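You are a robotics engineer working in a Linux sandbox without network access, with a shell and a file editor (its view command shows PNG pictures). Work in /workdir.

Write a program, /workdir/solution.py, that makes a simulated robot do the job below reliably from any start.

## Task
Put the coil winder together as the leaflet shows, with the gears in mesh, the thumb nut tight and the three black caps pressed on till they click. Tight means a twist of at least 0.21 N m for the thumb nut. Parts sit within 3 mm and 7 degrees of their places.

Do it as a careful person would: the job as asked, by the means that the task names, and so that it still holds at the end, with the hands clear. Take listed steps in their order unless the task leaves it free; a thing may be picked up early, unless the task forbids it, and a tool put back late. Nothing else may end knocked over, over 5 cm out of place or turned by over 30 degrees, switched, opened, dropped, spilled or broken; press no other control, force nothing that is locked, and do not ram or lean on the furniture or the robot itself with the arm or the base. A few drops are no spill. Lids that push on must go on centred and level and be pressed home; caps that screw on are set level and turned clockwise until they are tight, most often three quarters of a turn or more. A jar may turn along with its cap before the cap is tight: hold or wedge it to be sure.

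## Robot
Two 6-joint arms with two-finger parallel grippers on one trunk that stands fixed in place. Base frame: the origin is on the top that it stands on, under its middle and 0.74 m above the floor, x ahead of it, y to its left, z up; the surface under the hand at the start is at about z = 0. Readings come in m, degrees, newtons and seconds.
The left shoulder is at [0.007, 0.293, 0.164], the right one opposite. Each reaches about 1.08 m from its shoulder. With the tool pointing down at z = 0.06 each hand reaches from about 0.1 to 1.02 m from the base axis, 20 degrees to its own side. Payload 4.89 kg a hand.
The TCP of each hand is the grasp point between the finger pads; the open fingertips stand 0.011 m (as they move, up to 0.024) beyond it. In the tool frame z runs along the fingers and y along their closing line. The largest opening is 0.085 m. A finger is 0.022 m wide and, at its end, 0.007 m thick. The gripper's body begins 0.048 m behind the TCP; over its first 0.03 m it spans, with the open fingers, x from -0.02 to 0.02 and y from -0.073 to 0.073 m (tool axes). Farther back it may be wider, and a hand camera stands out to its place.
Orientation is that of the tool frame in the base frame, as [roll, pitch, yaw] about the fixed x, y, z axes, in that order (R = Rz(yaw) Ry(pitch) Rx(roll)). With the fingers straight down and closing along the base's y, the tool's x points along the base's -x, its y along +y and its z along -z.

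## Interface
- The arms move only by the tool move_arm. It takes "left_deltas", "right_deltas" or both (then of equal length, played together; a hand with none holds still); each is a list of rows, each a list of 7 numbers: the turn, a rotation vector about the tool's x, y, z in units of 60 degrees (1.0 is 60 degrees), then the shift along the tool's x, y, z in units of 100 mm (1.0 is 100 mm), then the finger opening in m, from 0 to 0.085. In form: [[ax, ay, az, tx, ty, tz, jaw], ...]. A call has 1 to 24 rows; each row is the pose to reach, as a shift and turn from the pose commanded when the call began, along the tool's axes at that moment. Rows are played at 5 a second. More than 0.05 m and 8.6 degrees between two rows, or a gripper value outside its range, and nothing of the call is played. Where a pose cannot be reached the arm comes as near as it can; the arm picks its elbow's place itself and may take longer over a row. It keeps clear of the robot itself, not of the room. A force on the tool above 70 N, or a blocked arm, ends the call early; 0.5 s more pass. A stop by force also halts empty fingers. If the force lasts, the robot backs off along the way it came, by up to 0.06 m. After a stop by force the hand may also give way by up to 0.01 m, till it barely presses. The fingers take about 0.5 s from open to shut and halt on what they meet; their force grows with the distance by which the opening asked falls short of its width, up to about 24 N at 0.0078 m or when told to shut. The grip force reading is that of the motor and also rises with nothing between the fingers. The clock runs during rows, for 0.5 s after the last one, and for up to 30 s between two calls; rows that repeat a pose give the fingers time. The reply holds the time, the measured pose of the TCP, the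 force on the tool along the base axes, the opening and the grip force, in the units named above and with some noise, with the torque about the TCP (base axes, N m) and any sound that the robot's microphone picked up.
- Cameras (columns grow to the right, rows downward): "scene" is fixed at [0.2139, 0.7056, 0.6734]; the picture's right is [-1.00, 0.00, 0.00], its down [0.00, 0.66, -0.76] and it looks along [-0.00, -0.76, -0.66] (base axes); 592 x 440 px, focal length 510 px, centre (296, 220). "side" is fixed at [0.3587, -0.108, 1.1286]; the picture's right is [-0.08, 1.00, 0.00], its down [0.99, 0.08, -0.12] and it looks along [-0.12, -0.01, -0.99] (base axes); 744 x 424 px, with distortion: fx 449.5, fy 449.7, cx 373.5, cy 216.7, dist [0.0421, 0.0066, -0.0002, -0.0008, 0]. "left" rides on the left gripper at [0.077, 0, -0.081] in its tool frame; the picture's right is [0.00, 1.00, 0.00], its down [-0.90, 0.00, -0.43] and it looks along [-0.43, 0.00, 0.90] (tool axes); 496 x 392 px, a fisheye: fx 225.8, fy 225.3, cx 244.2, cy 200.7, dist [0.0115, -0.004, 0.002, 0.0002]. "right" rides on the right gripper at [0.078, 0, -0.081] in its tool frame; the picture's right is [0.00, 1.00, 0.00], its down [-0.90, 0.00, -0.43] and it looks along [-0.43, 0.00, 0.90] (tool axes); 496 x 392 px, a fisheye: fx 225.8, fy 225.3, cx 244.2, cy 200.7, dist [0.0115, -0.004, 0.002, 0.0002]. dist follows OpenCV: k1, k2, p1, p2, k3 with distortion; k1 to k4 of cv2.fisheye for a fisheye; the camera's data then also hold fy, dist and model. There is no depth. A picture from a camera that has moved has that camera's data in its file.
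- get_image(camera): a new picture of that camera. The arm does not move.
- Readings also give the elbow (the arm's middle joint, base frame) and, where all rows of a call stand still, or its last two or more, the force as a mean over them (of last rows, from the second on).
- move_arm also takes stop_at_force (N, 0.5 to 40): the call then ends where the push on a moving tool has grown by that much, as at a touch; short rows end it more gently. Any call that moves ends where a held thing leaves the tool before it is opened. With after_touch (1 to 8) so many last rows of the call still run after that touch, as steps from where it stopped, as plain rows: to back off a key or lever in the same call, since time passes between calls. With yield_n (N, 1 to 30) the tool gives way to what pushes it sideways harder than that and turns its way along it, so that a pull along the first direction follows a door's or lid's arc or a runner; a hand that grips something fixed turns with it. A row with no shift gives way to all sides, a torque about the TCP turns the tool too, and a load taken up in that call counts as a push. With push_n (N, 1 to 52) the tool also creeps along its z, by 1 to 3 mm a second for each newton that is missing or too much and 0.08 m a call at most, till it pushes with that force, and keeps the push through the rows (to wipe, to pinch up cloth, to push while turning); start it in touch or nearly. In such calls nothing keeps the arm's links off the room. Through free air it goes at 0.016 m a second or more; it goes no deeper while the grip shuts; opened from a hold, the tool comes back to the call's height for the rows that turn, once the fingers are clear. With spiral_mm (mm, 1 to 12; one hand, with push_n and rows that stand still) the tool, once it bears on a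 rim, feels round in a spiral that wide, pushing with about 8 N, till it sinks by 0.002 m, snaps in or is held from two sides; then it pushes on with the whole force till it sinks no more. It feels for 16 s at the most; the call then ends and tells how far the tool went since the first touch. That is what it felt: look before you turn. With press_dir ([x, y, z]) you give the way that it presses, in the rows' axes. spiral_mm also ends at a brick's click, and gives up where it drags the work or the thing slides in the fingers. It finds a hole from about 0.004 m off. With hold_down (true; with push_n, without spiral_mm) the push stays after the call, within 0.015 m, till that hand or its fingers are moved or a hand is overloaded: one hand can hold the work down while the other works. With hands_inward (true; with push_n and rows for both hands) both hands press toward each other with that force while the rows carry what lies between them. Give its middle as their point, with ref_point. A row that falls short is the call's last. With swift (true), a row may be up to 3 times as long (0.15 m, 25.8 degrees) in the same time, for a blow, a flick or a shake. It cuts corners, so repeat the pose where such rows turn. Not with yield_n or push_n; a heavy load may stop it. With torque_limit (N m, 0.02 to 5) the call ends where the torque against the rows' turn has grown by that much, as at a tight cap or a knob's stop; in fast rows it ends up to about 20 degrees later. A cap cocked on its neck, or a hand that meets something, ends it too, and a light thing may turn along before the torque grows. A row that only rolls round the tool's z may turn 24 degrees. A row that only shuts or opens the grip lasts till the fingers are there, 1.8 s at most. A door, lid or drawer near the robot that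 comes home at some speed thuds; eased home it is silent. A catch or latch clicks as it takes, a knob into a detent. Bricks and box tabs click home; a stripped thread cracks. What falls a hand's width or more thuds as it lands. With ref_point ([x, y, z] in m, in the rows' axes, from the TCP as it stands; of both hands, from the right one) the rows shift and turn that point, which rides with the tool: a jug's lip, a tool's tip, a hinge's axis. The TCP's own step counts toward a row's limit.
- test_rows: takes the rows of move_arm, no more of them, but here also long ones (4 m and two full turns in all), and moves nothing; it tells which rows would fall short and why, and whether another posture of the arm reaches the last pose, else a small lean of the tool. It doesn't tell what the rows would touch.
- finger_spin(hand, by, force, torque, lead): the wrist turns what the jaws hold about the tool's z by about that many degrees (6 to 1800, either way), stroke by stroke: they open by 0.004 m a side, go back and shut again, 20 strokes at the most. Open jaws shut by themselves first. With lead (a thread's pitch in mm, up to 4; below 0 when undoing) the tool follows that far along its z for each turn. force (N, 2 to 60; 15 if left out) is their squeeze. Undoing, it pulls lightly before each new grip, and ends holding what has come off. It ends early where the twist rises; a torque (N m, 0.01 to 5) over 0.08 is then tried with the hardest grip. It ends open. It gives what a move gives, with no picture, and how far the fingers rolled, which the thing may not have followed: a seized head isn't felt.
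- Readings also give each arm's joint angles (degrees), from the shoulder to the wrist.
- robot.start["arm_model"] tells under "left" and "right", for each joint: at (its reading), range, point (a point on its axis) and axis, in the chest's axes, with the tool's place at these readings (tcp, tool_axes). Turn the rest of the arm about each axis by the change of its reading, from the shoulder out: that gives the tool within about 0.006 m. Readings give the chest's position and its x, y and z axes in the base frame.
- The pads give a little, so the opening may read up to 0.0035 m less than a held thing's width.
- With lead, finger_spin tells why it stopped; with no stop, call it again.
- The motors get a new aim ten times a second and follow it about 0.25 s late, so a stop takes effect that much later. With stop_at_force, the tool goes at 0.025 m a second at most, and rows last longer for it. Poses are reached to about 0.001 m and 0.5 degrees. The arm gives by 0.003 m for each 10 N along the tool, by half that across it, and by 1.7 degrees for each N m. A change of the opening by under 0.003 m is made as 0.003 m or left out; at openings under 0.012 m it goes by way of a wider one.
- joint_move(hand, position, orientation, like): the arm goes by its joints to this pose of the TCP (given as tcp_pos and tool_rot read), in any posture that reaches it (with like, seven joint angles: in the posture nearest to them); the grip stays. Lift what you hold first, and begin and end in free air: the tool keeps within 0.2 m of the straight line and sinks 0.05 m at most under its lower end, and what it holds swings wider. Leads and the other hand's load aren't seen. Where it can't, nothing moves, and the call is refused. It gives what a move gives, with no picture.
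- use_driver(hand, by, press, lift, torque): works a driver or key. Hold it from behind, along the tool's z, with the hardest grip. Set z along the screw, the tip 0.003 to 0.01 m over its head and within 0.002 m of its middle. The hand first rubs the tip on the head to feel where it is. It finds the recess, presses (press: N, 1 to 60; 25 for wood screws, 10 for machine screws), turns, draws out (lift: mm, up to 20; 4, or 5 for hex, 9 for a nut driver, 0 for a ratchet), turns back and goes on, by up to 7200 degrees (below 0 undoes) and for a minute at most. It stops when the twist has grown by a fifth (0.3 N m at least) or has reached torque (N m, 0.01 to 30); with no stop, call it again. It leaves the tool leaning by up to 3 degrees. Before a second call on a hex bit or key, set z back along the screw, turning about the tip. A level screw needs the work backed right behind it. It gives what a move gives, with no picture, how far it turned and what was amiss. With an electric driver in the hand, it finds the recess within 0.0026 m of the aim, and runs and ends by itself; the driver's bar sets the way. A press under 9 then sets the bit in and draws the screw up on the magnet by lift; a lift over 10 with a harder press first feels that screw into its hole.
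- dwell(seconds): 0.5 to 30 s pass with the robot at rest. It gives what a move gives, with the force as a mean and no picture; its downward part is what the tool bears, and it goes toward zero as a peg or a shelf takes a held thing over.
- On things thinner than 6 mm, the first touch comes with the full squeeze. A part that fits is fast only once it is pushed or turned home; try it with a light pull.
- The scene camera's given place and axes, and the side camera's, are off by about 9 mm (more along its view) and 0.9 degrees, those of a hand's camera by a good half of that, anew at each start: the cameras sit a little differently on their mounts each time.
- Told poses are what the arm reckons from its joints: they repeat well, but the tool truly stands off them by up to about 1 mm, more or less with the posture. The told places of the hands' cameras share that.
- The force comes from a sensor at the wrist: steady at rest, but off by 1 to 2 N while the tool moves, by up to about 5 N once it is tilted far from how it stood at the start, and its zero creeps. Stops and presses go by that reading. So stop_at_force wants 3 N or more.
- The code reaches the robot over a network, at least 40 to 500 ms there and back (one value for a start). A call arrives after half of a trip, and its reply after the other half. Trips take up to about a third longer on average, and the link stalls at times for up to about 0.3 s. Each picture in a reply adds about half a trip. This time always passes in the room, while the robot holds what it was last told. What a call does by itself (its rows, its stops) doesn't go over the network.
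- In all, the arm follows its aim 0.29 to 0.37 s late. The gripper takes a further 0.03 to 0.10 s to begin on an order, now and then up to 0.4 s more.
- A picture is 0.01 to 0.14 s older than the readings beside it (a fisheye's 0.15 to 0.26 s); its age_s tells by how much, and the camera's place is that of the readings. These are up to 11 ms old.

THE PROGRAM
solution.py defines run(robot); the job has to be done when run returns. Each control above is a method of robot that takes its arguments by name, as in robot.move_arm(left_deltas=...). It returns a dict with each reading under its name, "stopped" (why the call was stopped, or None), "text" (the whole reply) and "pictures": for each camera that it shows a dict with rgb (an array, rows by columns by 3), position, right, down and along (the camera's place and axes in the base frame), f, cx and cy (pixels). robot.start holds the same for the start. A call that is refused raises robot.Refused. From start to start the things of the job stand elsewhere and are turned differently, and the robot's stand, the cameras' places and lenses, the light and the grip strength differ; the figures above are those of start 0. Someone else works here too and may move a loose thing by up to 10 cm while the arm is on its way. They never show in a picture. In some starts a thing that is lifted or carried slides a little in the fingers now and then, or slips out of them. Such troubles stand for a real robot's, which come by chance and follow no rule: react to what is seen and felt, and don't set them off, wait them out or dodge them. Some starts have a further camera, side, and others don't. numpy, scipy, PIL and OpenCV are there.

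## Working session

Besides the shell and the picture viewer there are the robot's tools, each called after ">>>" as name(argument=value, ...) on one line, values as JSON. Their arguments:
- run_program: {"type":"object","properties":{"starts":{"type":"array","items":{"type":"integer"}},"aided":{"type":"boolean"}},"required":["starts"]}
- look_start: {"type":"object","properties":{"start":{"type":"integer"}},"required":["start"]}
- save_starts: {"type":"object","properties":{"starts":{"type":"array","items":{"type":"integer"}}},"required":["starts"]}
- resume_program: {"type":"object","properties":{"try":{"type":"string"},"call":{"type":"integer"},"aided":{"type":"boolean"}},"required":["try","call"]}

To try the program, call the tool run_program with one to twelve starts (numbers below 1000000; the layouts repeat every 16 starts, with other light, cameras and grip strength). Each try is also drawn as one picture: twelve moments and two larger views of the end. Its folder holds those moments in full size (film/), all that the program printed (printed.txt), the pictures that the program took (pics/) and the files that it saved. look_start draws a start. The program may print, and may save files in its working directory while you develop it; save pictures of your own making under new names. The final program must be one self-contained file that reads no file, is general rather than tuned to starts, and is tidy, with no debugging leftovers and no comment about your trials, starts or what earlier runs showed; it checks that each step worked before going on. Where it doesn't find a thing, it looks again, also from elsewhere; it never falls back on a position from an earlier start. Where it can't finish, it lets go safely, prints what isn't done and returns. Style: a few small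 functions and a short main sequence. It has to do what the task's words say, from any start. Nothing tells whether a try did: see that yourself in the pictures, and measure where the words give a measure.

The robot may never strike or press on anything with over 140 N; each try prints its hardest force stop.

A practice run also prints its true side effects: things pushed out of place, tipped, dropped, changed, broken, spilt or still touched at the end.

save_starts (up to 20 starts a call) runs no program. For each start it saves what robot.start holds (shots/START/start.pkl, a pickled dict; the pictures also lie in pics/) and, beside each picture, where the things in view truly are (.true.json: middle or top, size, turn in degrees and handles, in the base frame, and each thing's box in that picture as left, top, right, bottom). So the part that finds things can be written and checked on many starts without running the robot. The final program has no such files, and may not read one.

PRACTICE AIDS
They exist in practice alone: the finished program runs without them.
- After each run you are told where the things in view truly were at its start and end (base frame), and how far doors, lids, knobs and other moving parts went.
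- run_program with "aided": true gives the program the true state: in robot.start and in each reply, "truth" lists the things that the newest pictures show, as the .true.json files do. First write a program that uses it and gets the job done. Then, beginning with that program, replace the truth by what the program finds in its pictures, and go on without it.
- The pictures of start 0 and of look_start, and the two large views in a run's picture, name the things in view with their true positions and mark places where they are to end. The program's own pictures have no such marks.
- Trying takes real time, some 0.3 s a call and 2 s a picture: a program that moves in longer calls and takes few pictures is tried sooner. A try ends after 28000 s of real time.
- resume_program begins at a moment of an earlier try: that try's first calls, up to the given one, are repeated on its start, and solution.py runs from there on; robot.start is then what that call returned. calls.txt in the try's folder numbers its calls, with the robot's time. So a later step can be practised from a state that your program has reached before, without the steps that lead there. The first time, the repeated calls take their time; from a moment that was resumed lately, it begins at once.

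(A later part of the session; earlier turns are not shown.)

View /workdir/v/scenes0.png

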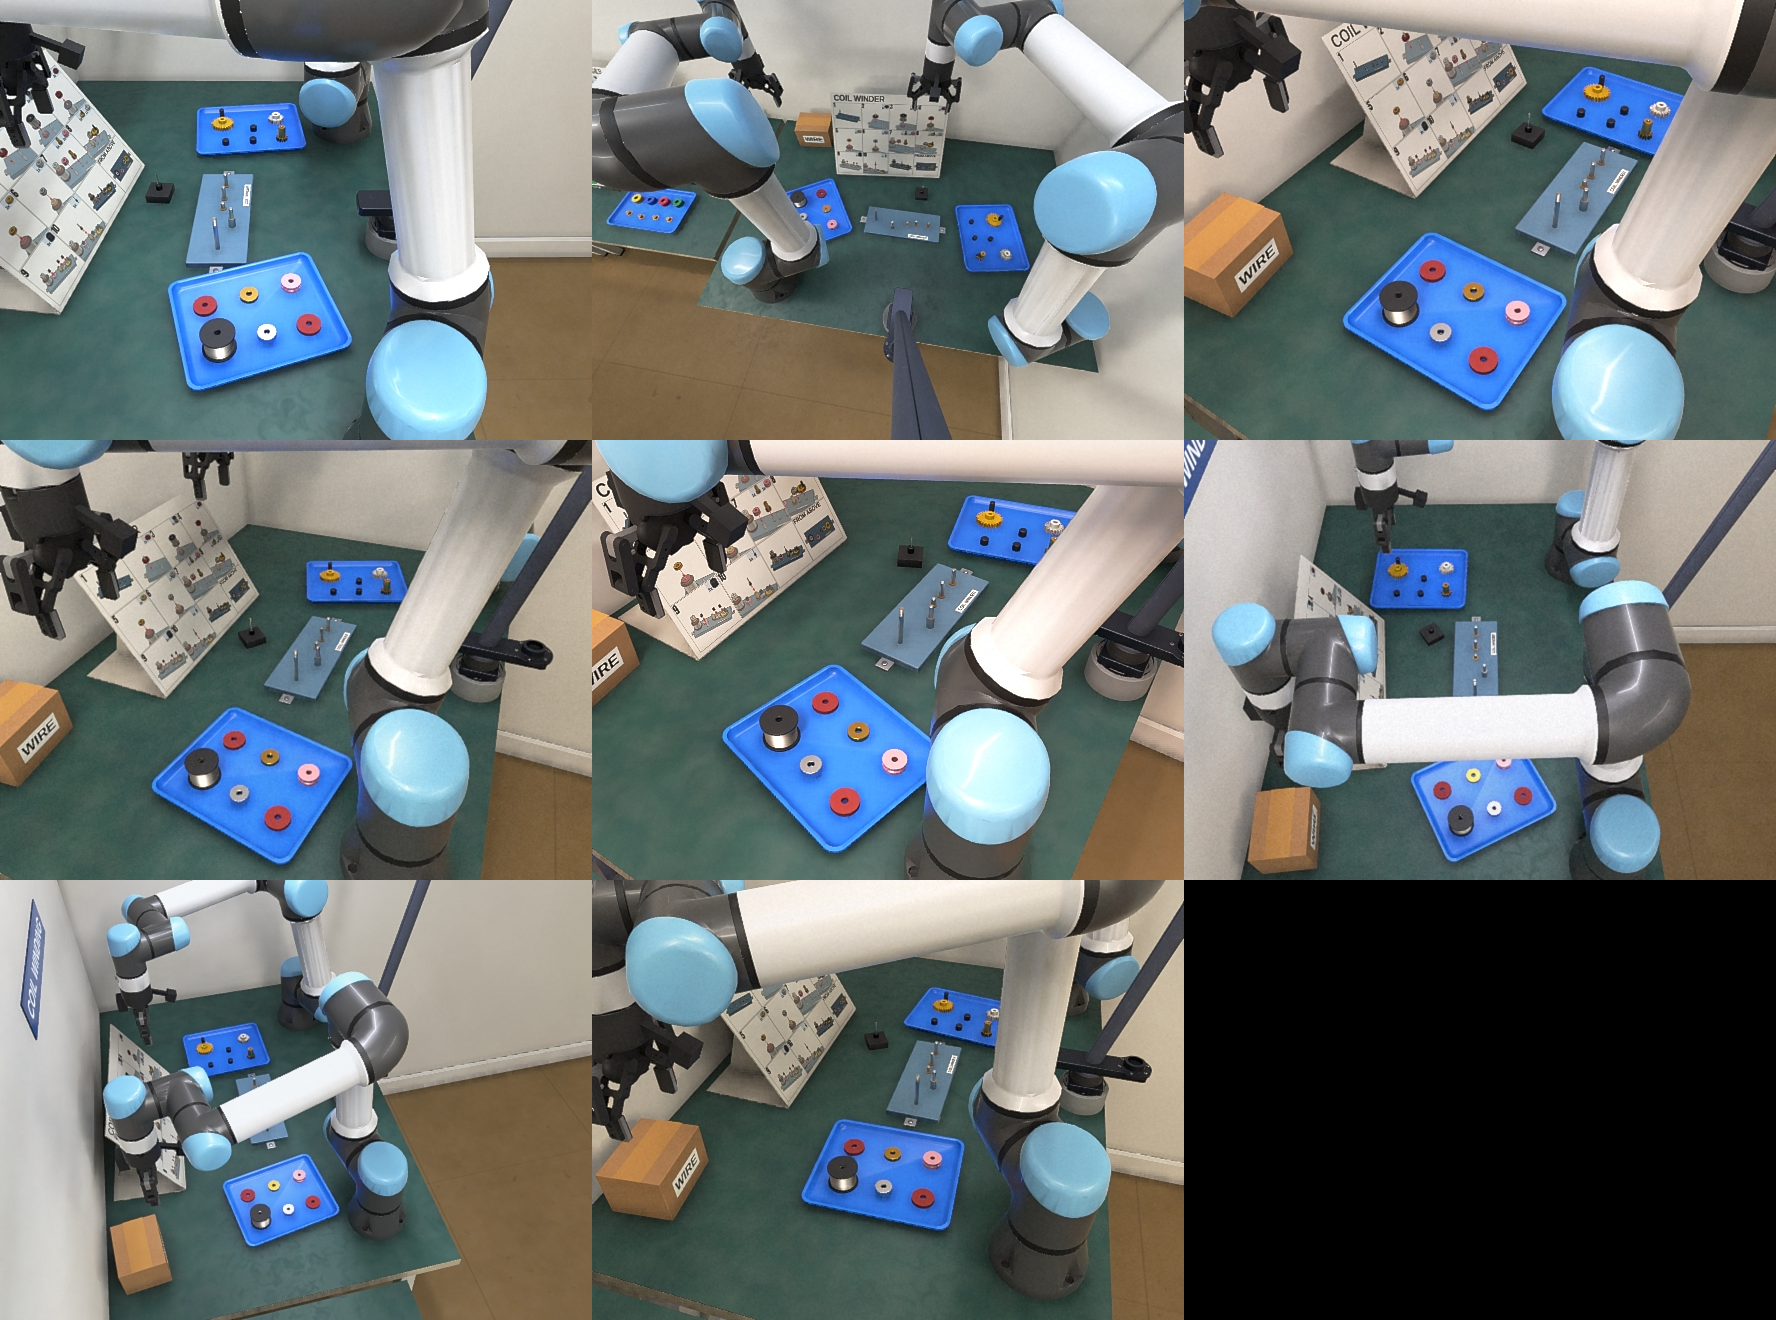

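View /workdir/v/scenes1.png

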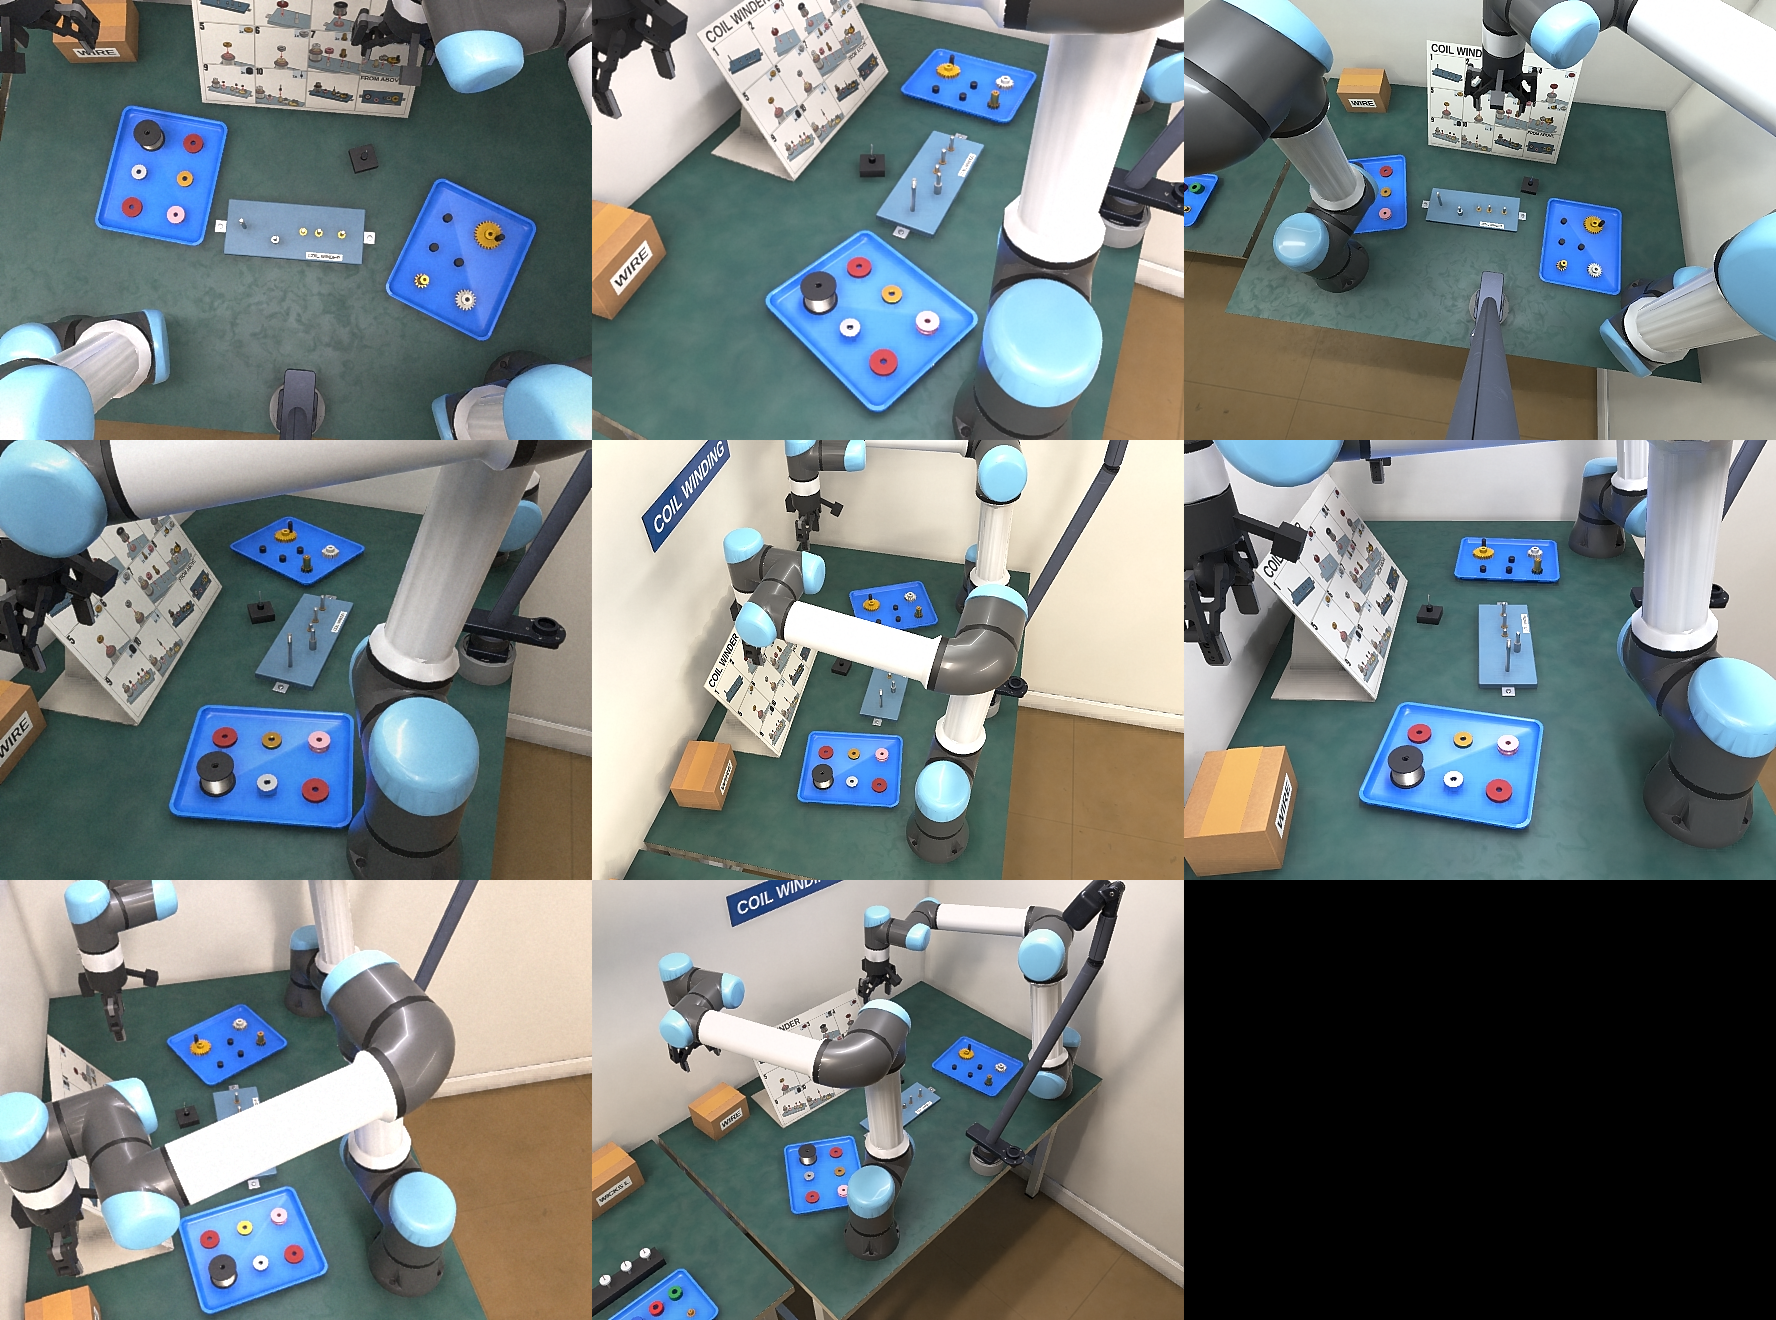

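```bash
cd /workdir && python3 -c "
import json,pickle,glob
import numpy as np
for i in range(16):
    T={}
    for f in sorted(glob.glob(f'shots/{i}/pics/*.true.json')):
        for t in json.load(open(f))['things']:
            T[(t['name'],tuple(t['centre']))]=t
    s=pickle.load(open(f'shots/{i}/start.pkl','rb'))
    print(i,s['left_tcp_pos'],s['right_tcp_pos'],s['left_tool_rot'],s['right_tool_rot'],s['chest position'], np.round(s['chest axes'][0],3))
    print('   ',' | '.join(f\"{k[0][:9]} {k[1][0]:.3f},{k[1][1]:.3f},{k[1][2]:.3f} {t['yaw']:.0f}\" for k,t in sorted(T.items())))
    for c in ['left','right']:
        p=s['pictures'][c]; print('    ',c,p['rgb'].shape,p['f'],p['cx'],p['cy'],p.get('model'),p.get('dist'), np.round(np.array(p['position'])-s[c+'_tcp_pos'],4), p['along'])
"
```

```text
0 [0.5571, 0.0656, 0.2999] [0.5901, -0.4496, 0.3022] [180.0, -0.1, 179.9] [-180.0, 0.0, -180.0] [0.0001, 0.0003, 0.1642] [ 1. -0.  0.]
    brake pad 0.166,0.198,0.008 -72 | brake pad 0.336,0.158,0.008 -72 | chuck pin 0.210,-0.358,0.022 -83 | crank gea 0.358,-0.422,0.023 -83 | guide pul 0.193,0.112,0.011 -72 | idler gea 0.225,-0.447,0.014 -83 | leaflet 0.640,-0.053,0.133 -97 | mandrel h 0.464,-0.144,0.009 -94 | pressure  0.265,0.135,0.008 -72 | push cap 0.279,-0.345,0.011 -83 | push cap 0.280,-0.401,0.011 -83 | push cap 0.343,-0.338,0.011 -83 | small car 0.707,0.360,0.045 -84 | thumb nut 0.232,0.219,0.012 -72 | winding m 0.464,-0.144,0.032 -94 | wire spoo 0.305,0.237,0.024 -72
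     left (392, 496, 3) 225.8 244.2 200.7 fisheye [ 0.0115 -0.004   0.002   0.0002] [-0.0762  0.0007  0.0817] [ 4.303e-01  4.000e-04 -9.027e-01]
     right (392, 496, 3) 225.8 244.2 200.7 fisheye [ 0.0115 -0.004   0.002   0.0002] [-0.0777  0.0004  0.0802] [ 0.4315  0.0011 -0.9021]
1 [0.5574, 0.5259, 0.289] [0.5609, -0.0062, 0.3284] [-180.0, 0.0, 180.0] [-180.0, 0.0, -180.0] [0.0, -0.0, 0.164] [ 1. -0.  0.]
    brake pad 0.237,0.361,0.008 -59 | brake pad 0.411,0.362,0.008 -59 | chuck pin 0.243,-0.249,0.022 -80 | crank gea 0.395,-0.302,0.023 -80 | guide pul 0.284,0.284,0.011 -59 | idler gea 0.264,-0.336,0.014 -80 | leaflet 0.636,0.129,0.133 -84 | mandrel h 0.470,-0.026,0.009 -87 | pressure  0.348,0.323,0.008 -59 | push cap 0.311,-0.231,0.011 -80 | push cap 0.316,-0.286,0.011 -80 | push cap 0.375,-0.219,0.011 -80 | small car 0.707,0.460,0.045 -84 | thumb nut 0.296,0.397,0.012 -59 | winding m 0.470,-0.026,0.032 -87 | wire spoo 0.363,0.432,0.024 -59
     left (392, 496, 3) 225.8 244.2 200.7 fisheye [ 0.0115 -0.004   0.002   0.0002] [-0.0773  0.0013  0.082 ] [ 0.4292 -0.001  -0.9032]
     right (392, 496, 3) 225.8 244.2 200.7 fisheye [ 0.0115 -0.004   0.002   0.0002] [-0.0771 -0.0002  0.0802] [ 4.297e-01 -6.000e-04 -9.030e-01]
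2 [0.5017, 0.4131, 0.3417] [0.5429, -0.141, 0.3652] [-179.9, 0.0, 180.0] [180.0, 0.0, -180.0] [-0.0001, 0.0001, 0.1642] [1. 0. 0.]
    brake pad 0.248,0.350,0.008 -91 | brake pad 0.396,0.256,0.008 -91 | chuck pin 0.241,-0.242,0.022 -92 | crank gea 0.379,-0.326,0.023 -92 | guide pul 0.246,0.260,0.011 -91 | idler gea 0.244,-0.332,0.014 -92 | leaflet 0.618,-0.077,0.133 -89 | mandrel h 0.433,-0.121,0.009 -92 | pressure  0.321,0.258,0.008 -91 | push cap 0.305,-0.294,0.011 -92 | push cap 0.312,-0.239,0.011 -92 | push cap 0.377,-0.241,0.011 -92 | small car 0.657,0.410,0.045 -84 | thumb nut 0.318,0.348,0.012 -91 | winding m 0.433,-0.121,0.032 -92 | wire spoo 0.393,0.341,0.024 -91
     left (392, 496, 3) 225.8 244.2 200.7 fisheye [ 0.0115 -0.004   0.002   0.0002] [-0.0765  0.0012  0.0818] [ 0.431  -0.0024 -0.9023]
     right (392, 496, 3) 225.8 244.2 200.7 fisheye [ 0.0115 -0.004   0.002   0.0002] [-0.0769 -0.0001  0.0805] [ 4.300e-01 -9.000e-04 -9.029e-01]
3 [0.458, 0.4505, 0.3348] [0.5611, -0.02, 0.3215] [-179.9, -0.1, -179.9] [-180.0, 0.1, 180.0] [-0.0, -0.0, 0.1638] [1. 0. 0.]
    brake pad 0.234,0.424,0.008 -99 | brake pad 0.368,0.311,0.008 -99 | chuck pin 0.250,-0.289,0.022 -68 | crank gea 0.410,-0.311,0.023 -68 | guide pul 0.220,0.335,0.011 -99 | idler gea 0.288,-0.370,0.014 -68 | leaflet 0.644,0.050,0.133 -89 | mandrel h 0.477,0.023,0.009 -130 | pressure  0.294,0.323,0.008 -99 | push cap 0.313,-0.258,0.011 -68 | push cap 0.329,-0.311,0.011 -68 | push cap 0.373,-0.234,0.011 -68 | spool par 0.301,0.368,0.008 -99 | thumb nut 0.303,0.413,0.012 -99 | winding m 0.478,0.023,0.032 -130 | wire spoo 0.376,0.396,0.024 -99
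     left (392, 496, 3) 225.8 244.2 200.7 fisheye [ 0.0115 -0.004   0.002   0.0002] [-0.0768  0.0009  0.082 ] [ 0.4287  0.0012 -0.9034]
     right (392, 496, 3) 225.8 244.2 200.7 fisheye [ 0.0115 -0.004   0.002   0.0002] [-0.0773 -0.0003  0.0803] [ 0.4311  0.0026 -0.9023]
4 [0.4187, 0.4376, 0.2961] [0.5612, -0.0064, 0.3178] [-180.0, 0.0, -180.0] [-180.0, 0.0, -180.0] [-0.0, 0.0001, 0.1642] [1. 0. 0.]
    brake pad 0.234,0.424,0.008 -105 | brake pad 0.356,0.298,0.008 -105 | chuck pin 0.210,-0.266,0.022 -75 | crank gea 0.366,-0.307,0.023 -75 | guide pul 0.211,0.337,0.011 -105 | idler gea 0.238,-0.351,0.014 -75 | leaflet 0.680,0.120,0.133 -90 | mandrel h 0.439,-0.099,0.009 -63 | pressure  0.284,0.318,0.008 -105 | push cap 0.277,-0.243,0.011 -75 | push cap 0.286,-0.297,0.011 -75 | push cap 0.339,-0.226,0.011 -75 | spool par 0.295,0.361,0.008 -105 | thumb nut 0.302,0.406,0.012 -105 | winding m 0.439,-0.099,0.032 -63 | wire spoo 0.373,0.382,0.024 -105
     left (392, 496, 3) 225.8 244.2 200.7 fisheye [ 0.0115 -0.004   0.002   0.0002] [-0.0774  0.0006  0.0821] [ 4.302e-01 -5.000e-04 -9.027e-01]
     right (392, 496, 3) 225.8 244.2 200.7 fisheye [ 0.0115 -0.004   0.002   0.0002] [-0.077  -0.0002  0.0806] [ 4.314e-01 -3.000e-04 -9.021e-01]
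5 [0.5985, 0.3158, 0.364] [0.5168, -0.2193, 0.3047] [180.0, 0.0, 180.0] [-180.0, 0.1, 179.9] [0.0, -0.0001, 0.164] [ 1. -0.  0.]
    brake pad 0.222,0.274,0.008 -63 | brake pad 0.397,0.260,0.008 -63 | chuck pin 0.409,-0.308,0.022 -91 | crank gea 0.547,-0.391,0.023 -91 | gear tray 0.483,-0.360,0.008 -91 | guide pul 0.263,0.193,0.011 -63 | idler gea 0.412,-0.398,0.014 -91 | leaflet 0.642,0.003,0.133 -84 | mandrel h 0.441,-0.166,0.009 -56 | pressure  0.330,0.227,0.008 -63 | push cap 0.473,-0.360,0.011 -91 | push cap 0.479,-0.305,0.011 -91 | push cap 0.544,-0.306,0.011 -91 | thumb nut 0.285,0.305,0.012 -63 | winding m 0.441,-0.166,0.032 -56 | wire spoo 0.354,0.334,0.024 -63
     left (392, 496, 3) 225.8 244.2 200.7 fisheye [ 0.0115 -0.004   0.002   0.0002] [-0.0771 -0.0012  0.0822] [ 4.318e-01  7.000e-04 -9.020e-01]
     right (392, 496, 3) 225.8 244.2 200.7 fisheye [ 0.0115 -0.004   0.002   0.0002] [-0.0769  0.0001  0.0803] [ 4.321e-01  9.000e-04 -9.018e-01]
6 [0.5827, 0.3929, 0.284] [0.555, -0.083, 0.3218] [-180.0, 0.1, 180.0] [-180.0, 0.0, -180.0] [0.0001, 0.0, 0.164] [1. 0. 0.]
    brake pad 0.211,0.346,0.008 -80 | brake pad 0.374,0.283,0.008 -80 | chuck pin 0.262,-0.255,0.022 -88 | crank gea 0.405,-0.330,0.023 -88 | guide pul 0.226,0.258,0.011 -80 | idler gea 0.271,-0.345,0.014 -88 | leaflet 0.615,0.004,0.133 -94 | mandrel h 0.451,-0.009,0.009 -110 | pressure  0.300,0.270,0.008 -80 | push cap 0.329,-0.303,0.011 -88 | push cap 0.332,-0.248,0.011 -88 | push cap 0.397,-0.245,0.011 -88 | small car 0.657,0.410,0.045 -84 | thumb nut 0.280,0.358,0.012 -80 | winding m 0.452,-0.009,0.032 -110 | wire spoo 0.354,0.366,0.024 -80
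     left (392, 496, 3) 225.8 244.2 200.7 fisheye [ 0.0115 -0.004   0.002   0.0002] [-0.0781 -0.0001  0.0821] [ 0.4304 -0.     -0.9026]
     right (392, 496, 3) 225.8 244.2 200.7 fisheye [ 0.0115 -0.004   0.002   0.0002] [-0.0771 -0.0001  0.0804] [ 4.303e-01  9.000e-04 -9.027e-01]
7 [0.5698, 0.5687, 0.3045] [0.4743, -0.0134, 0.2931] [180.0, 0.0, -180.0] [179.9, 0.0, 179.8] [0.0001, 0.0001, 0.164] [ 1. -0.  0.]
    brake pad 0.257,0.364,0.008 -88 | brake pad 0.411,0.280,0.008 -88 | chuck pin 0.226,-0.192,0.022 -97 | crank gea 0.355,-0.290,0.023 -97 | guide pul 0.261,0.274,0.011 -88 | idler gea 0.219,-0.282,0.014 -97 | leaflet 0.673,-0.005,0.133 -91 | mandrel h 0.477,-0.079,0.009 -59 | pressure  0.336,0.277,0.008 -88 | push cap 0.284,-0.250,0.011 -97 | push cap 0.296,-0.196,0.011 -97 | push cap 0.360,-0.205,0.011 -97 | small car 0.707,0.460,0.045 -84 | thumb nut 0.327,0.367,0.012 -88 | winding m 0.477,-0.079,0.032 -59 | wire spoo 0.402,0.365,0.024 -88
     left (392, 496, 3) 225.8 244.2 200.7 fisheye [ 0.0115 -0.004   0.002   0.0002] [-0.0771  0.0015  0.0822] [ 0.4303 -0.0012 -0.9027]
     right (392, 496, 3) 225.8 244.2 200.7 fisheye [ 0.0115 -0.004   0.002   0.0002] [-0.077   0.0005  0.0804] [ 4.294e-01 -4.000e-04 -9.031e-01]
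8 [0.5069, 0.3757, 0.3801] [0.5507, -0.1055, 0.3313] [180.0, 0.0, -180.0] [-180.0, 0.0, -180.0] [0.0001, -0.0002, 0.164] [1. 0. 0.]
    brake pad 0.351,0.354,0.008 -96 | brake pad 0.490,0.248,0.008 -96 | chuck pin 0.250,-0.220,0.022 -112 | crank gea 0.350,-0.347,0.023 -112 | guide pul 0.341,0.264,0.011 -96 | idler gea 0.221,-0.305,0.014 -112 | leaflet 0.676,0.030,0.133 -90 | mandrel h 0.485,-0.095,0.009 -70 | pressure  0.415,0.256,0.008 -96 | push cap 0.292,-0.290,0.011 -112 | push cap 0.317,-0.241,0.011 -112 | push cap 0.377,-0.266,0.011 -112 | spool par 0.420,0.301,0.008 -96 | thumb nut 0.420,0.346,0.012 -96 | winding m 0.485,-0.095,0.032 -70 | wire spoo 0.494,0.333,0.024 -96
     left (392, 496, 3) 225.8 244.2 200.7 fisheye [ 0.0115 -0.004   0.002   0.0002] [-0.0771  0.001   0.0817] [ 4.306e-01  1.000e-04 -9.025e-01]
     right (392, 496, 3) 225.8 244.2 200.7 fisheye [ 0.0115 -0.004   0.002   0.0002] [-0.0772 -0.0002  0.0805] [ 4.309e-01  9.000e-04 -9.025e-01]
9 [0.5834, 0.3828, 0.3394] [0.4712, -0.057, 0.3759] [180.0, 0.0, 179.9] [-180.0, 0.0, 180.0] [-0.0001, -0.0002, 0.1639] [ 1. -0.  0.]
    brake pad 0.246,0.416,0.008 -110 | brake pad 0.355,0.279,0.008 -110 | chuck pin 0.300,-0.252,0.022 -91 | crank gea 0.438,-0.336,0.023 -91 | guide pul 0.214,0.331,0.011 -110 | idler gea 0.303,-0.342,0.014 -91 | leaflet 0.661,-0.067,0.133 -90 | mandrel h 0.447,0.045,0.009 -64 | pressure  0.285,0.305,0.008 -110 | push cap 0.364,-0.304,0.011 -91 | push cap 0.370,-0.249,0.011 -91 | push cap 0.435,-0.250,0.011 -91 | small car 0.707,0.460,0.045 -84 | thumb nut 0.311,0.391,0.012 -110 | winding m 0.447,0.045,0.032 -64 | wire spoo 0.380,0.360,0.024 -110
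     left (392, 496, 3) 225.8 244.2 200.7 fisheye [ 0.0115 -0.004   0.002   0.0002] [-0.0774  0.0008  0.0819] [ 4.319e-01 -8.000e-04 -9.019e-01]
     right (392, 496, 3) 225.8 244.2 200.7 fisheye [ 0.0115 -0.004   0.002   0.0002] [-0.0771 -0.0002  0.0805] [ 4.320e-01 -8.000e-04 -9.018e-01]
10 [0.3023, 0.7754, 0.295] [0.3879, 0.0318, 0.3171] [-179.9, -0.1, 180.0] [179.9, 0.1, 179.9] [-0.0001, -0.0, 0.1639] [ 1. -0.  0.]
    brake pad 0.204,0.423,0.008 -76 | brake pad 0.372,0.373,0.008 -76 | chuck pin 0.139,-0.184,0.022 -93 | crank gea 0.274,-0.272,0.023 -93 | guide pul 0.227,0.336,0.011 -76 | idler gea 0.138,-0.274,0.014 -93 | large uni 0.352,0.935,0.047 -30 | large uni 0.352,0.987,0.047 -50 | leaflet 0.579,0.048,0.133 -93 | pressure  0.299,0.355,0.008 -76 | push cap 0.201,-0.238,0.011 -93 | push cap 0.209,-0.183,0.011 -93 | push cap 0.274,-0.187,0.011 -93 | thumb nut 0.272,0.441,0.012 -76 | winding m 0.380,-0.080,0.032 -96 | wire spoo 0.346,0.455,0.024 -76
     left (392, 496, 3) 225.8 244.2 200.7 fisheye [ 0.0115 -0.004   0.002   0.0002] [-0.0777 -0.0006  0.0819] [ 0.4299 -0.0013 -0.9028]
     right (392, 496, 3) 225.8 244.2 200.7 fisheye [ 0.0115 -0.004   0.002   0.0002] [-0.0769 -0.0002  0.0803] [ 0.4323  0.0014 -0.9017]
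11 [0.4893, 0.4526, 0.2769] [0.547, -0.1239, 0.2985] [180.0, -0.1, -180.0] [179.9, 0.1, 179.9] [0.0001, -0.0001, 0.164] [ 1. -0.  0.]
    brake pad 0.200,0.368,0.008 -76 | brake pad 0.368,0.318,0.008 -76 | chuck pin 0.410,-0.206,0.022 -112 | crank gea 0.509,-0.334,0.023 -112 | gear tray 0.461,-0.281,0.008 -112 | guide pul 0.223,0.281,0.011 -76 | idler gea 0.381,-0.291,0.014 -112 | mandrel h 0.443,-0.015,0.009 -56 | pressure  0.295,0.299,0.008 -76 | push cap 0.452,-0.277,0.011 -112 | push cap 0.477,-0.228,0.011 -112 | push cap 0.537,-0.253,0.011 -112 | small car 0.707,0.460,0.045 -84 | thumb nut 0.268,0.385,0.012 -76 | winding m 0.443,-0.015,0.032 -56 | wire spoo 0.342,0.399,0.024 -76
     left (392, 496, 3) 225.8 244.2 200.7 fisheye [ 0.0115 -0.004   0.002   0.0002] [-0.0771 -0.0007  0.0822] [ 4.293e-01  6.000e-04 -9.031e-01]
     right (392, 496, 3) 225.8 244.2 200.7 fisheye [ 0.0115 -0.004   0.002   0.0002] [-0.0769 -0.0002  0.0801] [ 0.4317  0.0017 -0.902 ]
12 [0.5033, 0.2483, 0.3824] [0.5307, -0.1823, 0.3726] [180.0, 0.0, -180.0] [-180.0, 0.0, -180.0] [-0.0001, 0.0, 0.164] [1. 0. 0.]
    brake pad 0.226,0.324,0.008 -82 | brake pad 0.387,0.257,0.008 -82 | chuck pin 0.243,-0.323,0.022 -64 | crank gea 0.404,-0.335,0.023 -64 | guide pul 0.239,0.235,0.011 -82 | idler gea 0.286,-0.402,0.014 -64 | leaflet 0.608,0.088,0.133 -88 | mandrel h 0.427,-0.048,0.009 -97 | pressure  0.313,0.246,0.008 -82 | push cap 0.304,-0.289,0.011 -64 | push cap 0.323,-0.340,0.011 -64 | push cap 0.362,-0.261,0.011 -64 | small car 0.657,0.410,0.045 -84 | thumb nut 0.295,0.334,0.012 -82 | winding m 0.427,-0.048,0.032 -97 | wire spoo 0.370,0.340,0.024 -82
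     left (392, 496, 3) 225.8 244.2 200.7 fisheye [ 0.0115 -0.004   0.002   0.0002] [-0.0778 -0.0006  0.0818] [ 0.4307 -0.     -0.9025]
     right (392, 496, 3) 225.8 244.2 200.7 fisheye [ 0.0115 -0.004   0.002   0.0002] [-0.0767  0.      0.0805] [ 4.302e-01  3.000e-04 -9.027e-01]
13 [0.6422, 0.4425, 0.3349] [0.5573, -0.0631, 0.3319] [-180.0, 0.0, -180.0] [180.0, 0.0, -179.9] [-0.0, 0.0, 0.1641] [1. 0. 0.]
    brake pad 0.352,0.403,0.008 -101 | brake pad 0.481,0.286,0.008 -101 | chuck pin 0.235,-0.266,0.022 -94 | crank gea 0.369,-0.356,0.023 -94 | guide pul 0.334,0.315,0.011 -101 | idler gea 0.233,-0.356,0.014 -94 | leaflet 0.657,-0.013,0.133 -92 | mandrel h 0.488,-0.070,0.009 -100 | pressure  0.408,0.300,0.008 -101 | push cap 0.296,-0.321,0.011 -94 | push cap 0.305,-0.266,0.011 -94 | push cap 0.370,-0.271,0.011 -94 | small car 0.707,0.460,0.045 -84 | thumb nut 0.420,0.389,0.012 -101 | winding m 0.489,-0.070,0.032 -100 | wire spoo 0.493,0.370,0.024 -101
     left (392, 496, 3) 225.8 244.2 200.7 fisheye [ 0.0115 -0.004   0.002   0.0002] [-0.0758 -0.0007  0.0822] [ 4.295e-01 -2.000e-04 -9.031e-01]
     right (392, 496, 3) 225.8 244.2 200.7 fisheye [ 0.0115 -0.004   0.002   0.0002] [-0.0765 -0.0002  0.0804] [ 0.429   0.0013 -0.9033]
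14 [0.6302, 0.4178, 0.2968] [0.5543, -0.0879, 0.2876] [180.0, 0.0, 180.0] [-180.0, 0.0, 180.0] [-0.0001, -0.0, 0.164] [1. 0. 0.]
    brake pad 0.277,0.361,0.008 -82 | brake pad 0.438,0.294,0.008 -82 | chuck pin 0.231,-0.266,0.022 -63 | crank gea 0.392,-0.275,0.023 -63 | guide pul 0.290,0.272,0.011 -82 | idler gea 0.276,-0.345,0.014 -63 | leaflet 0.629,0.099,0.133 -84 | mandrel h 0.451,-0.042,0.009 -82 | pressure  0.364,0.283,0.008 -82 | push cap 0.292,-0.231,0.011 -63 | push cap 0.312,-0.282,0.011 -63 | push cap 0.350,-0.201,0.011 -63 | small car 0.707,0.460,0.045 -84 | thumb nut 0.346,0.371,0.012 -82 | winding m 0.451,-0.042,0.032 -82 | wire spoo 0.421,0.377,0.024 -82
     left (392, 496, 3) 225.8 244.2 200.7 fisheye [ 0.0115 -0.004   0.002   0.0002] [-0.0778  0.0013  0.0821] [ 4.309e-01  1.000e-04 -9.024e-01]
     right (392, 496, 3) 225.8 244.2 200.7 fisheye [ 0.0115 -0.004   0.002   0.0002] [-0.0773 -0.0002  0.0804] [ 4.313e-01  7.000e-04 -9.022e-01]
15 [0.5841, 0.524, 0.3752] [0.5538, -0.09, 0.2821] [-180.0, 0.0, 180.0] [180.0, 0.0, -180.0] [0.0002, 0.0001, 0.164] [1. 0. 0.]
    brake pad 0.268,0.453,0.008 -123 | brake pad 0.345,0.296,0.008 -123 | chuck pin 0.209,-0.276,0.022 -83 | crank gea 0.358,-0.338,0.023 -83 | guide pul 0.219,0.378,0.011 -123 | idler gea 0.225,-0.365,0.014 -83 | leaflet 0.621,0.127,0.133 -94 | mandrel h 0.447,-0.066,0.009 -113 | pressure  0.282,0.337,0.008 -123 | push cap 0.277,-0.262,0.011 -83 | push cap 0.279,-0.318,0.011 -83 | push cap 0.342,-0.254,0.011 -83 | small car 0.707,0.460,0.045 -84 | thumb nut 0.327,0.415,0.012 -123 | winding m 0.447,-0.066,0.032 -113 | wire spoo 0.387,0.370,0.024 -123
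     left (392, 496, 3) 225.8 244.2 200.7 fisheye [ 0.0115 -0.004   0.002   0.0002] [-0.0774  0.0008  0.0822] [ 4.299e-01  2.000e-04 -9.029e-01]
     right (392, 496, 3) 225.8 244.2 200.7 fisheye [ 0.0115 -0.004   0.002   0.0002] [-0.077   0.0001  0.0803] [ 4.305e-01  6.000e-04 -9.026e-01]
```

```bash
mkdir -p /workdir/dev && cd /workdir/dev && cat > lib0.py <<'EOF'
import numpy as np, cv2, pickle
from scipy.spatial.transform import Rotation as Rot

def rpy(r): return Rot.from_euler('xyz', r, degrees=True)
DOWN = rpy([180, 0, 180])
def down(yaw=0, pitch=0, roll=0):
    """fingers down; pitch>0 tilts fingers toward the side away from the camera"""
    return Rot.from_euler('z', yaw, degrees=True) * Rot.from_euler('x', roll, degrees=True) * Rot.from_euler('y', -pitch, degrees=True) * DOWN

class Arm:
    def __init__(s, robot, side):
        s.robot, s.side = robot, side
        s.jaw = 0.085
        s.take(robot.start)
    def take(s, r):
        s.r = r
        s.p = np.array(r[s.side + '_tcp_pos'], float)
        s.R = rpy(r[s.side + '_tool_rot'])
        s.F = np.array(r[s.side + '_contact_force'], float)
        s.T = np.array(r[s.side + '_ft_torque'], float)
        s.w = r[s.side + '_gripper_width']
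        return r
    def rows(s, p, R, jaw, step=0.04, turn=8.0, n=None):
        d = s.R.inv().apply(np.asarray(p) - s.p)
        a = (s.R.inv() * R).as_rotvec(degrees=True)
        if n is None:
            n = max(1, int(np.ceil(max(np.linalg.norm(d) / step, np.linalg.norm(a) / turn))))
        return [list(a * k / n / 60) + list(d * k / n * 10) + [jaw] for k in range(1, n + 1)]
    def call(s, rows, **kw):
        rows = [[float(v) for v in r] for r in rows]
        return s.take(s.robot.move_arm(**{s.side + '_deltas': rows}, **kw))
    def go(s, p=None, R=None, jaw=None, step=0.04, hold=1, **kw):
        p = s.p if p is None else np.asarray(p, float)
        R = s.R if R is None else R
        if jaw is not None: s.jaw = jaw
        while True:
            rows = s.rows(p, R, s.jaw, step)
            if len(rows) + hold <= 24:
                return s.call(rows + [rows[-1]] * hold, **kw)
            r = s.call(rows[:22], **kw)
            if r['stopped']: return r
    def pic(s, tag=None):
        r = s.robot.get_image(camera=s.side)
        p = r['pictures'][s.side]
        if tag:
            pickle.dump(dict(pic=p, p=s.p, R=s.R.as_matrix(), truth=r.get('truth'), w=s.w), open(f'{tag}.pkl', 'wb'))
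        return p
    def view(s, target, dist, yaw=0, tilt=25.5, **kw):
        """camera looks at target from dist, tilt from the vertical"""
        R = down(yaw, tilt - 25.5)
        along = R.apply([-0.43, 0, 0.903])
        p = np.asarray(target) - dist * along - R.apply([0.077, 0, -0.081])
        return s.go(p, R, **kw)
def truth(r, name):
    t = r['truth']
    t = t['things'] if isinstance(t, dict) else t
    return [x for x in t if x['name'] == name]
EOF
cat > e1.py <<'EOF'
def run(robot):
    print(robot.start.keys())
    print(robot.start['truth'])
    L, Rr = Arm(robot, 'left'), Arm(robot, 'right')
    lf = truth(robot.start, 'leaflet')[0]
    c = np.array(lf['centre']); yaw = lf['yaw'] + 90
    Z = Rot.from_euler('z', yaw, degrees=True)
    r = L.go([0.40, 0.05, 0.33])
    print(r['text'], r.keys(), r['pictures'].keys())
    up = Z.apply([0.55, 0, 0.835])
    L.view(c, 0.30, yaw, 57); L.pic('leaf_all')
    for i, v in enumerate([0.07, -0.02, -0.11]):
        us = [0.15, 0.05, -0.05, -0.15]
        for j, u in (list(enumerate(us)) if i % 2 == 0 else list(enumerate(us))[::-1]):
            r = L.view(c + up * (v + 0.015) + Z.apply([0, u, 0]), 0.17, yaw, 52)
            print(i, j, r['stopped'], L.p, L.F)
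            L.pic(f'leaf_{i}_{j}')
    L.go([0.35, 0.0, 0.25], down())
    b = np.array([0.30, -0.07, 0.02])
    for k, (y, t, d) in enumerate([(0, 0, 0.26), (0, 25, 0.2), (0, 55, 0.2)]):
        r = L.view(b, d, y, t); print(r['stopped'], L.p); L.pic(f'base_{k}')
    L.go([0.35, 0.1, 0.25], down())
EOF
cat lib0.py e1.py > ../solution.py
```

```text
(no output)
```

>>> run_program(starts=[0], aided=true)

```text
start 0: the program ran to its end; ended at 37 s after 35 calls; force stops 0; side effects: none; picture: runs/002_start0/film.png
truly, at the start (base frame, m): brake pad middle [0.166, 0.198, 0.008], turned -72.0 degrees; brake pad middle [0.336, 0.158, 0.008], turned -72.0 degrees; wire spool middle [0.305, 0.237, 0.024], turned -72.0 degrees; pressure plate middle [0.265, 0.135, 0.008], turned -72.0 degrees; guide pulley middle [0.193, 0.112, 0.011], turned -72.0 degrees; chuck pinion middle [0.21, -0.358, 0.022], turned -83.0 degrees; idler gear middle [0.225, -0.447, 0.014], turned -83.0 degrees; crank gear middle [0.358, -0.422, 0.023], turned -83.0 degrees; winding mandrel middle [0.464, -0.144, 0.032], turned -94.0 degrees; thumb nut middle [0.232, 0.219, 0.012], turned -72.0 degrees; push cap middle [0.279, -0.345, 0.011], turned -83.0 degrees; push cap middle [0.28, -0.401, 0.011], turned -83.0 degrees; push cap middle [0.343, -0.338, 0.011], turned -83.0 degrees; leaflet middle [0.64, -0.053, 0.133], turned -97.0 degrees; mandrel holder middle [0.464, -0.144, 0.009], turned -94.0 degrees; small carton middle [0.707, 0.36, 0.045], turned -84.0 degrees
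truly, at the end (base frame, m): brake pad middle [0.166, 0.198, 0.008], turned -72.0 degrees; brake pad middle [0.336, 0.158, 0.008], turned -72.0 degrees; wire spool middle [0.305, 0.237, 0.024], turned -72.0 degrees; pressure plate middle [0.265, 0.135, 0.008], turned -72.0 degrees; guide pulley middle [0.193, 0.112, 0.011], turned -72.0 degrees; chuck pinion middle [0.21, -0.358, 0.022], turned -83.0 degrees; idler gear middle [0.225, -0.447, 0.014], turned -83.0 degrees; crank gear middle [0.358, -0.422, 0.023], turned -83.0 degrees; winding mandrel middle [0.464, -0.144, 0.032], turned -94.0 degrees; thumb nut middle [0.232, 0.219, 0.012], turned -72.0 degrees; push cap middle [0.279, -0.345, 0.011], turned -83.0 degrees; push cap middle [0.28, -0.401, 0.011], turned -83.0 degrees; push cap middle [0.343, -0.338, 0.011], turned -83.0 degrees; spool parts tray middle [0.251, 0.178, 0.008], turned -72.0 degrees; leaflet middle [0.64, -0.053, 0.133], turned -97.0 degrees; mandrel holder middle [0.464, -0.144, 0.009], turned -94.0 degrees
ap', 'centre': [0.343, -0.338, 0.011], 'size': [0.017, 0.017, 0.014], 'yaw': -83.0, 'tilt': 0, 'foot_top_z': [0.004, 0.018]}, {'name': 'leaflet', 'centre': [0.64, -0.053, 0.133], 'size': [0.42, 0.193, 0.265], 'yaw': -97.0, 'tilt': 0, 'foot_top_z': [0.0, 0.265]}, {'name': 'mandrel holder', 'centre': [0.464, -0.144, 0.009], 'size': [0.048, 0.048, 0.018], 'yaw': -94.0, 'tilt': 0, 'foot_top_z': [0.0, 0.018]}, {'name': 'small carton', 'centre': [0.707, 0.36, 0.045], 'size': [0.14, 0.11, 0.09], 'yaw': -84.0, 'tilt': 0, 'foot_top_z': [0.0, 0.09]}]
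time_s: 2.0
left_tcp_pos: [0.3994, 0.0505, 0.3294]
left_tool_rot: [180.0, 0.0, 179.9]
left_contact_force: [1.0, -0.6, -0.8]
left_ft_torque: [0.1, 0.14, 0.01]
left_gripper_width: 0.0853
left_gripper_force: 0.2
left_joint angles: [31.9, -1.1, 0.0, 93.7, 92.6, 90.0, 31.9]
left_elbow: [0.0492, 0.418, 0.5891]
right_tcp_pos: [0.5901, -0.4496, 0.3021]
right_tool_rot: [-180.0, 0.0, -180.0]
right_contact_force: [0.2, 0.1, 0.2]
right_ft_torque: [-0.01, 0.03, 0.0]
right_gripper_width: 0.0853
right_gripper_force: 0.0
right_joint angles: [-17.8, 3.3, 0.0, 93.2, 96.5, 90.0, -17.8]
right_elbow: [0.085, -0.4208, 0.5882]
left joints allow a turn about the tool's z of: [200.0, -140.0]
chest position: [0.0001, 0.0003, 0.1642]
chest axes: [[1.0, 0.0, 0.0], [0.0, 1.0, 0.0], [0.0, 0.0, 1.0]] dict_keys(['stopped', 'text', 'time_s', 'left_tcp_pos', 'left_tool_rot', 'left_contact_force', 'left_ft_torque', 'left_gripper_width', 'left_gripper_force', 'left_joint angles', 'left_elbow', 'right_tcp_pos', 'right_tool_rot', 'right_contact_force', 'right_ft_torque', 'right_gripper_width', 'right_gripper_force', 'right_joint angles', 'right_elbow', "left joints allow a turn about the tool's z of", 'chest position', 'chest axes', 'truth', 'pictures']) dict_keys([])
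0 0 None [0.6761 0.0937 0.2699] [-0.2  0.4  0.1]
0 1 None [ 0.6636 -0.0057  0.271 ] [0.7 1.  0.7]
0 2 None [ 0.6515 -0.1046  0.2704] [0.2 0.9 0.6]
0 3 None [ 0.64   -0.2038  0.2708] [-0.7  1.   1.2]
1 3 None [ 0.5898 -0.198   0.1957] [-0.2  0.3  1.2]
1 2 None [ 0.6028 -0.0991  0.195 ] [-0.4  0.2  0.9]
1 1 None [6.146e-01 6.000e-04 1.953e-01] [-0.6  0.3 -0.1]
1 0 None [0.6276 0.0999 0.1954] [-0.4 -0.1  0.1]
2 0 None [0.5777 0.1061 0.1202] [-0.4  0.4  1.5]
2 1 None [0.5661 0.0058 0.1202] [-1.   1.5  0.9]
2 2 None [ 0.553  -0.0929  0.1196] [0.4 1.3 0.2]
2 3 None [ 0.5414 -0.1919  0.1202] [-0.7  1.2 -0.1]
None [ 0.335  -0.0695  0.1733]
None [ 0.2921 -0.0702  0.1201]
None [ 0.2432 -0.0702  0.1025]
```

```bash
cd /workdir && ls -R runs | head -80; cat runs/002_start0/calls.txt | head -10
```

```text
runs:
002_start0

runs/002_start0:
base_0.pkl
base_1.pkl
base_2.pkl
calls.txt
film
film.png
leaf_0_0.pkl
leaf_0_1.pkl
leaf_0_2.pkl
leaf_0_3.pkl
leaf_1_0.pkl
leaf_1_1.pkl
leaf_1_2.pkl
leaf_1_3.pkl
leaf_2_0.pkl
leaf_2_1.pkl
leaf_2_2.pkl
leaf_2_3.pkl
leaf_all.pkl
pics
printed.txt
solution.py

runs/002_start0/film:
00_0s.png
01_6s.png
02_6s.png
03_12s.png
04_17s.png
05_17s.png
06_23s.png
07_23s.png
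08_29s.png
09_35s.png
10_35s.png
11_37s.png

runs/002_start0/pics:
000_left.json
000_left.png
000_right.json
000_right.png
000_scene.json
000_scene.png
000_side.json
000_side.png
003_left.json
003_left.png
006_left.json
006_left.png
008_left.json
008_left.png
010_left.json
010_left.png
013_left.json
013_left.png
015_left.json
015_left.png
017_left.json
017_left.png
020_left.json
020_left.png
022_left.json
022_left.png
024_left.json
024_left.png
027_left.json
027_left.png
029_left.json
029_left.png
031_left.json
031_left.png
035_left.json
035_left.png
037_left.json
037_left.png
1 2.0 s move_arm
2 4.0 s move_arm
3 4.1 s get_image
4 6.4 s move_arm
5 6.5 s get_image
6 8.4 s move_arm
7 8.5 s get_image
8 10.2 s move_arm
9 10.3 s get_image
10 11.9 s move_arm
```

```bash
cd /workdir && cat > dev/show.py <<'EOF'
import pickle, sys, numpy as np, cv2
from PIL import Image
def load(f): return pickle.load(open(f,'rb'))
def sheet(ims, cols, out, scale=1):
    h=max(i.shape[0] for i in ims); w=max(i.shape[1] for i in ims)
    rows=(len(ims)+cols-1)//cols
    S=np.zeros((rows*h,cols*w,3),np.uint8)
    for k,i in enumerate(ims):
        if i.ndim==2: i=np.dstack([i]*3)
        S[(k//cols)*h:(k//cols)*h+i.shape[0],(k%cols)*w:(k%cols)*w+i.shape[1]]=i
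    if scale!=1: S=cv2.resize(S,None,fx=scale,fy=scale,interpolation=cv2.INTER_CUBIC)
    Image.fromarray(S).save(out)
EOF
cd dev && python3 -c "
from show import *
d='../runs/002_start0/'
sheet([load(d+'leaf_all.pkl')['pic']['rgb'][::-1,::-1]],1,'../v/a.png',3)
for i in range(3):
    sheet([load(d+f'leaf_{i}_{j}.pkl')['pic']['rgb'][::-1,::-1][60:360,100:400] for j in range(4)],2,f'../v/l{i}.png',2.6)
sheet([load(d+f'base_{j}.pkl')['pic']['rgb'][::-1,::-1] for j in range(3)],2,f'../v/b.png',1.8)
"
```

```text
(no output)
```

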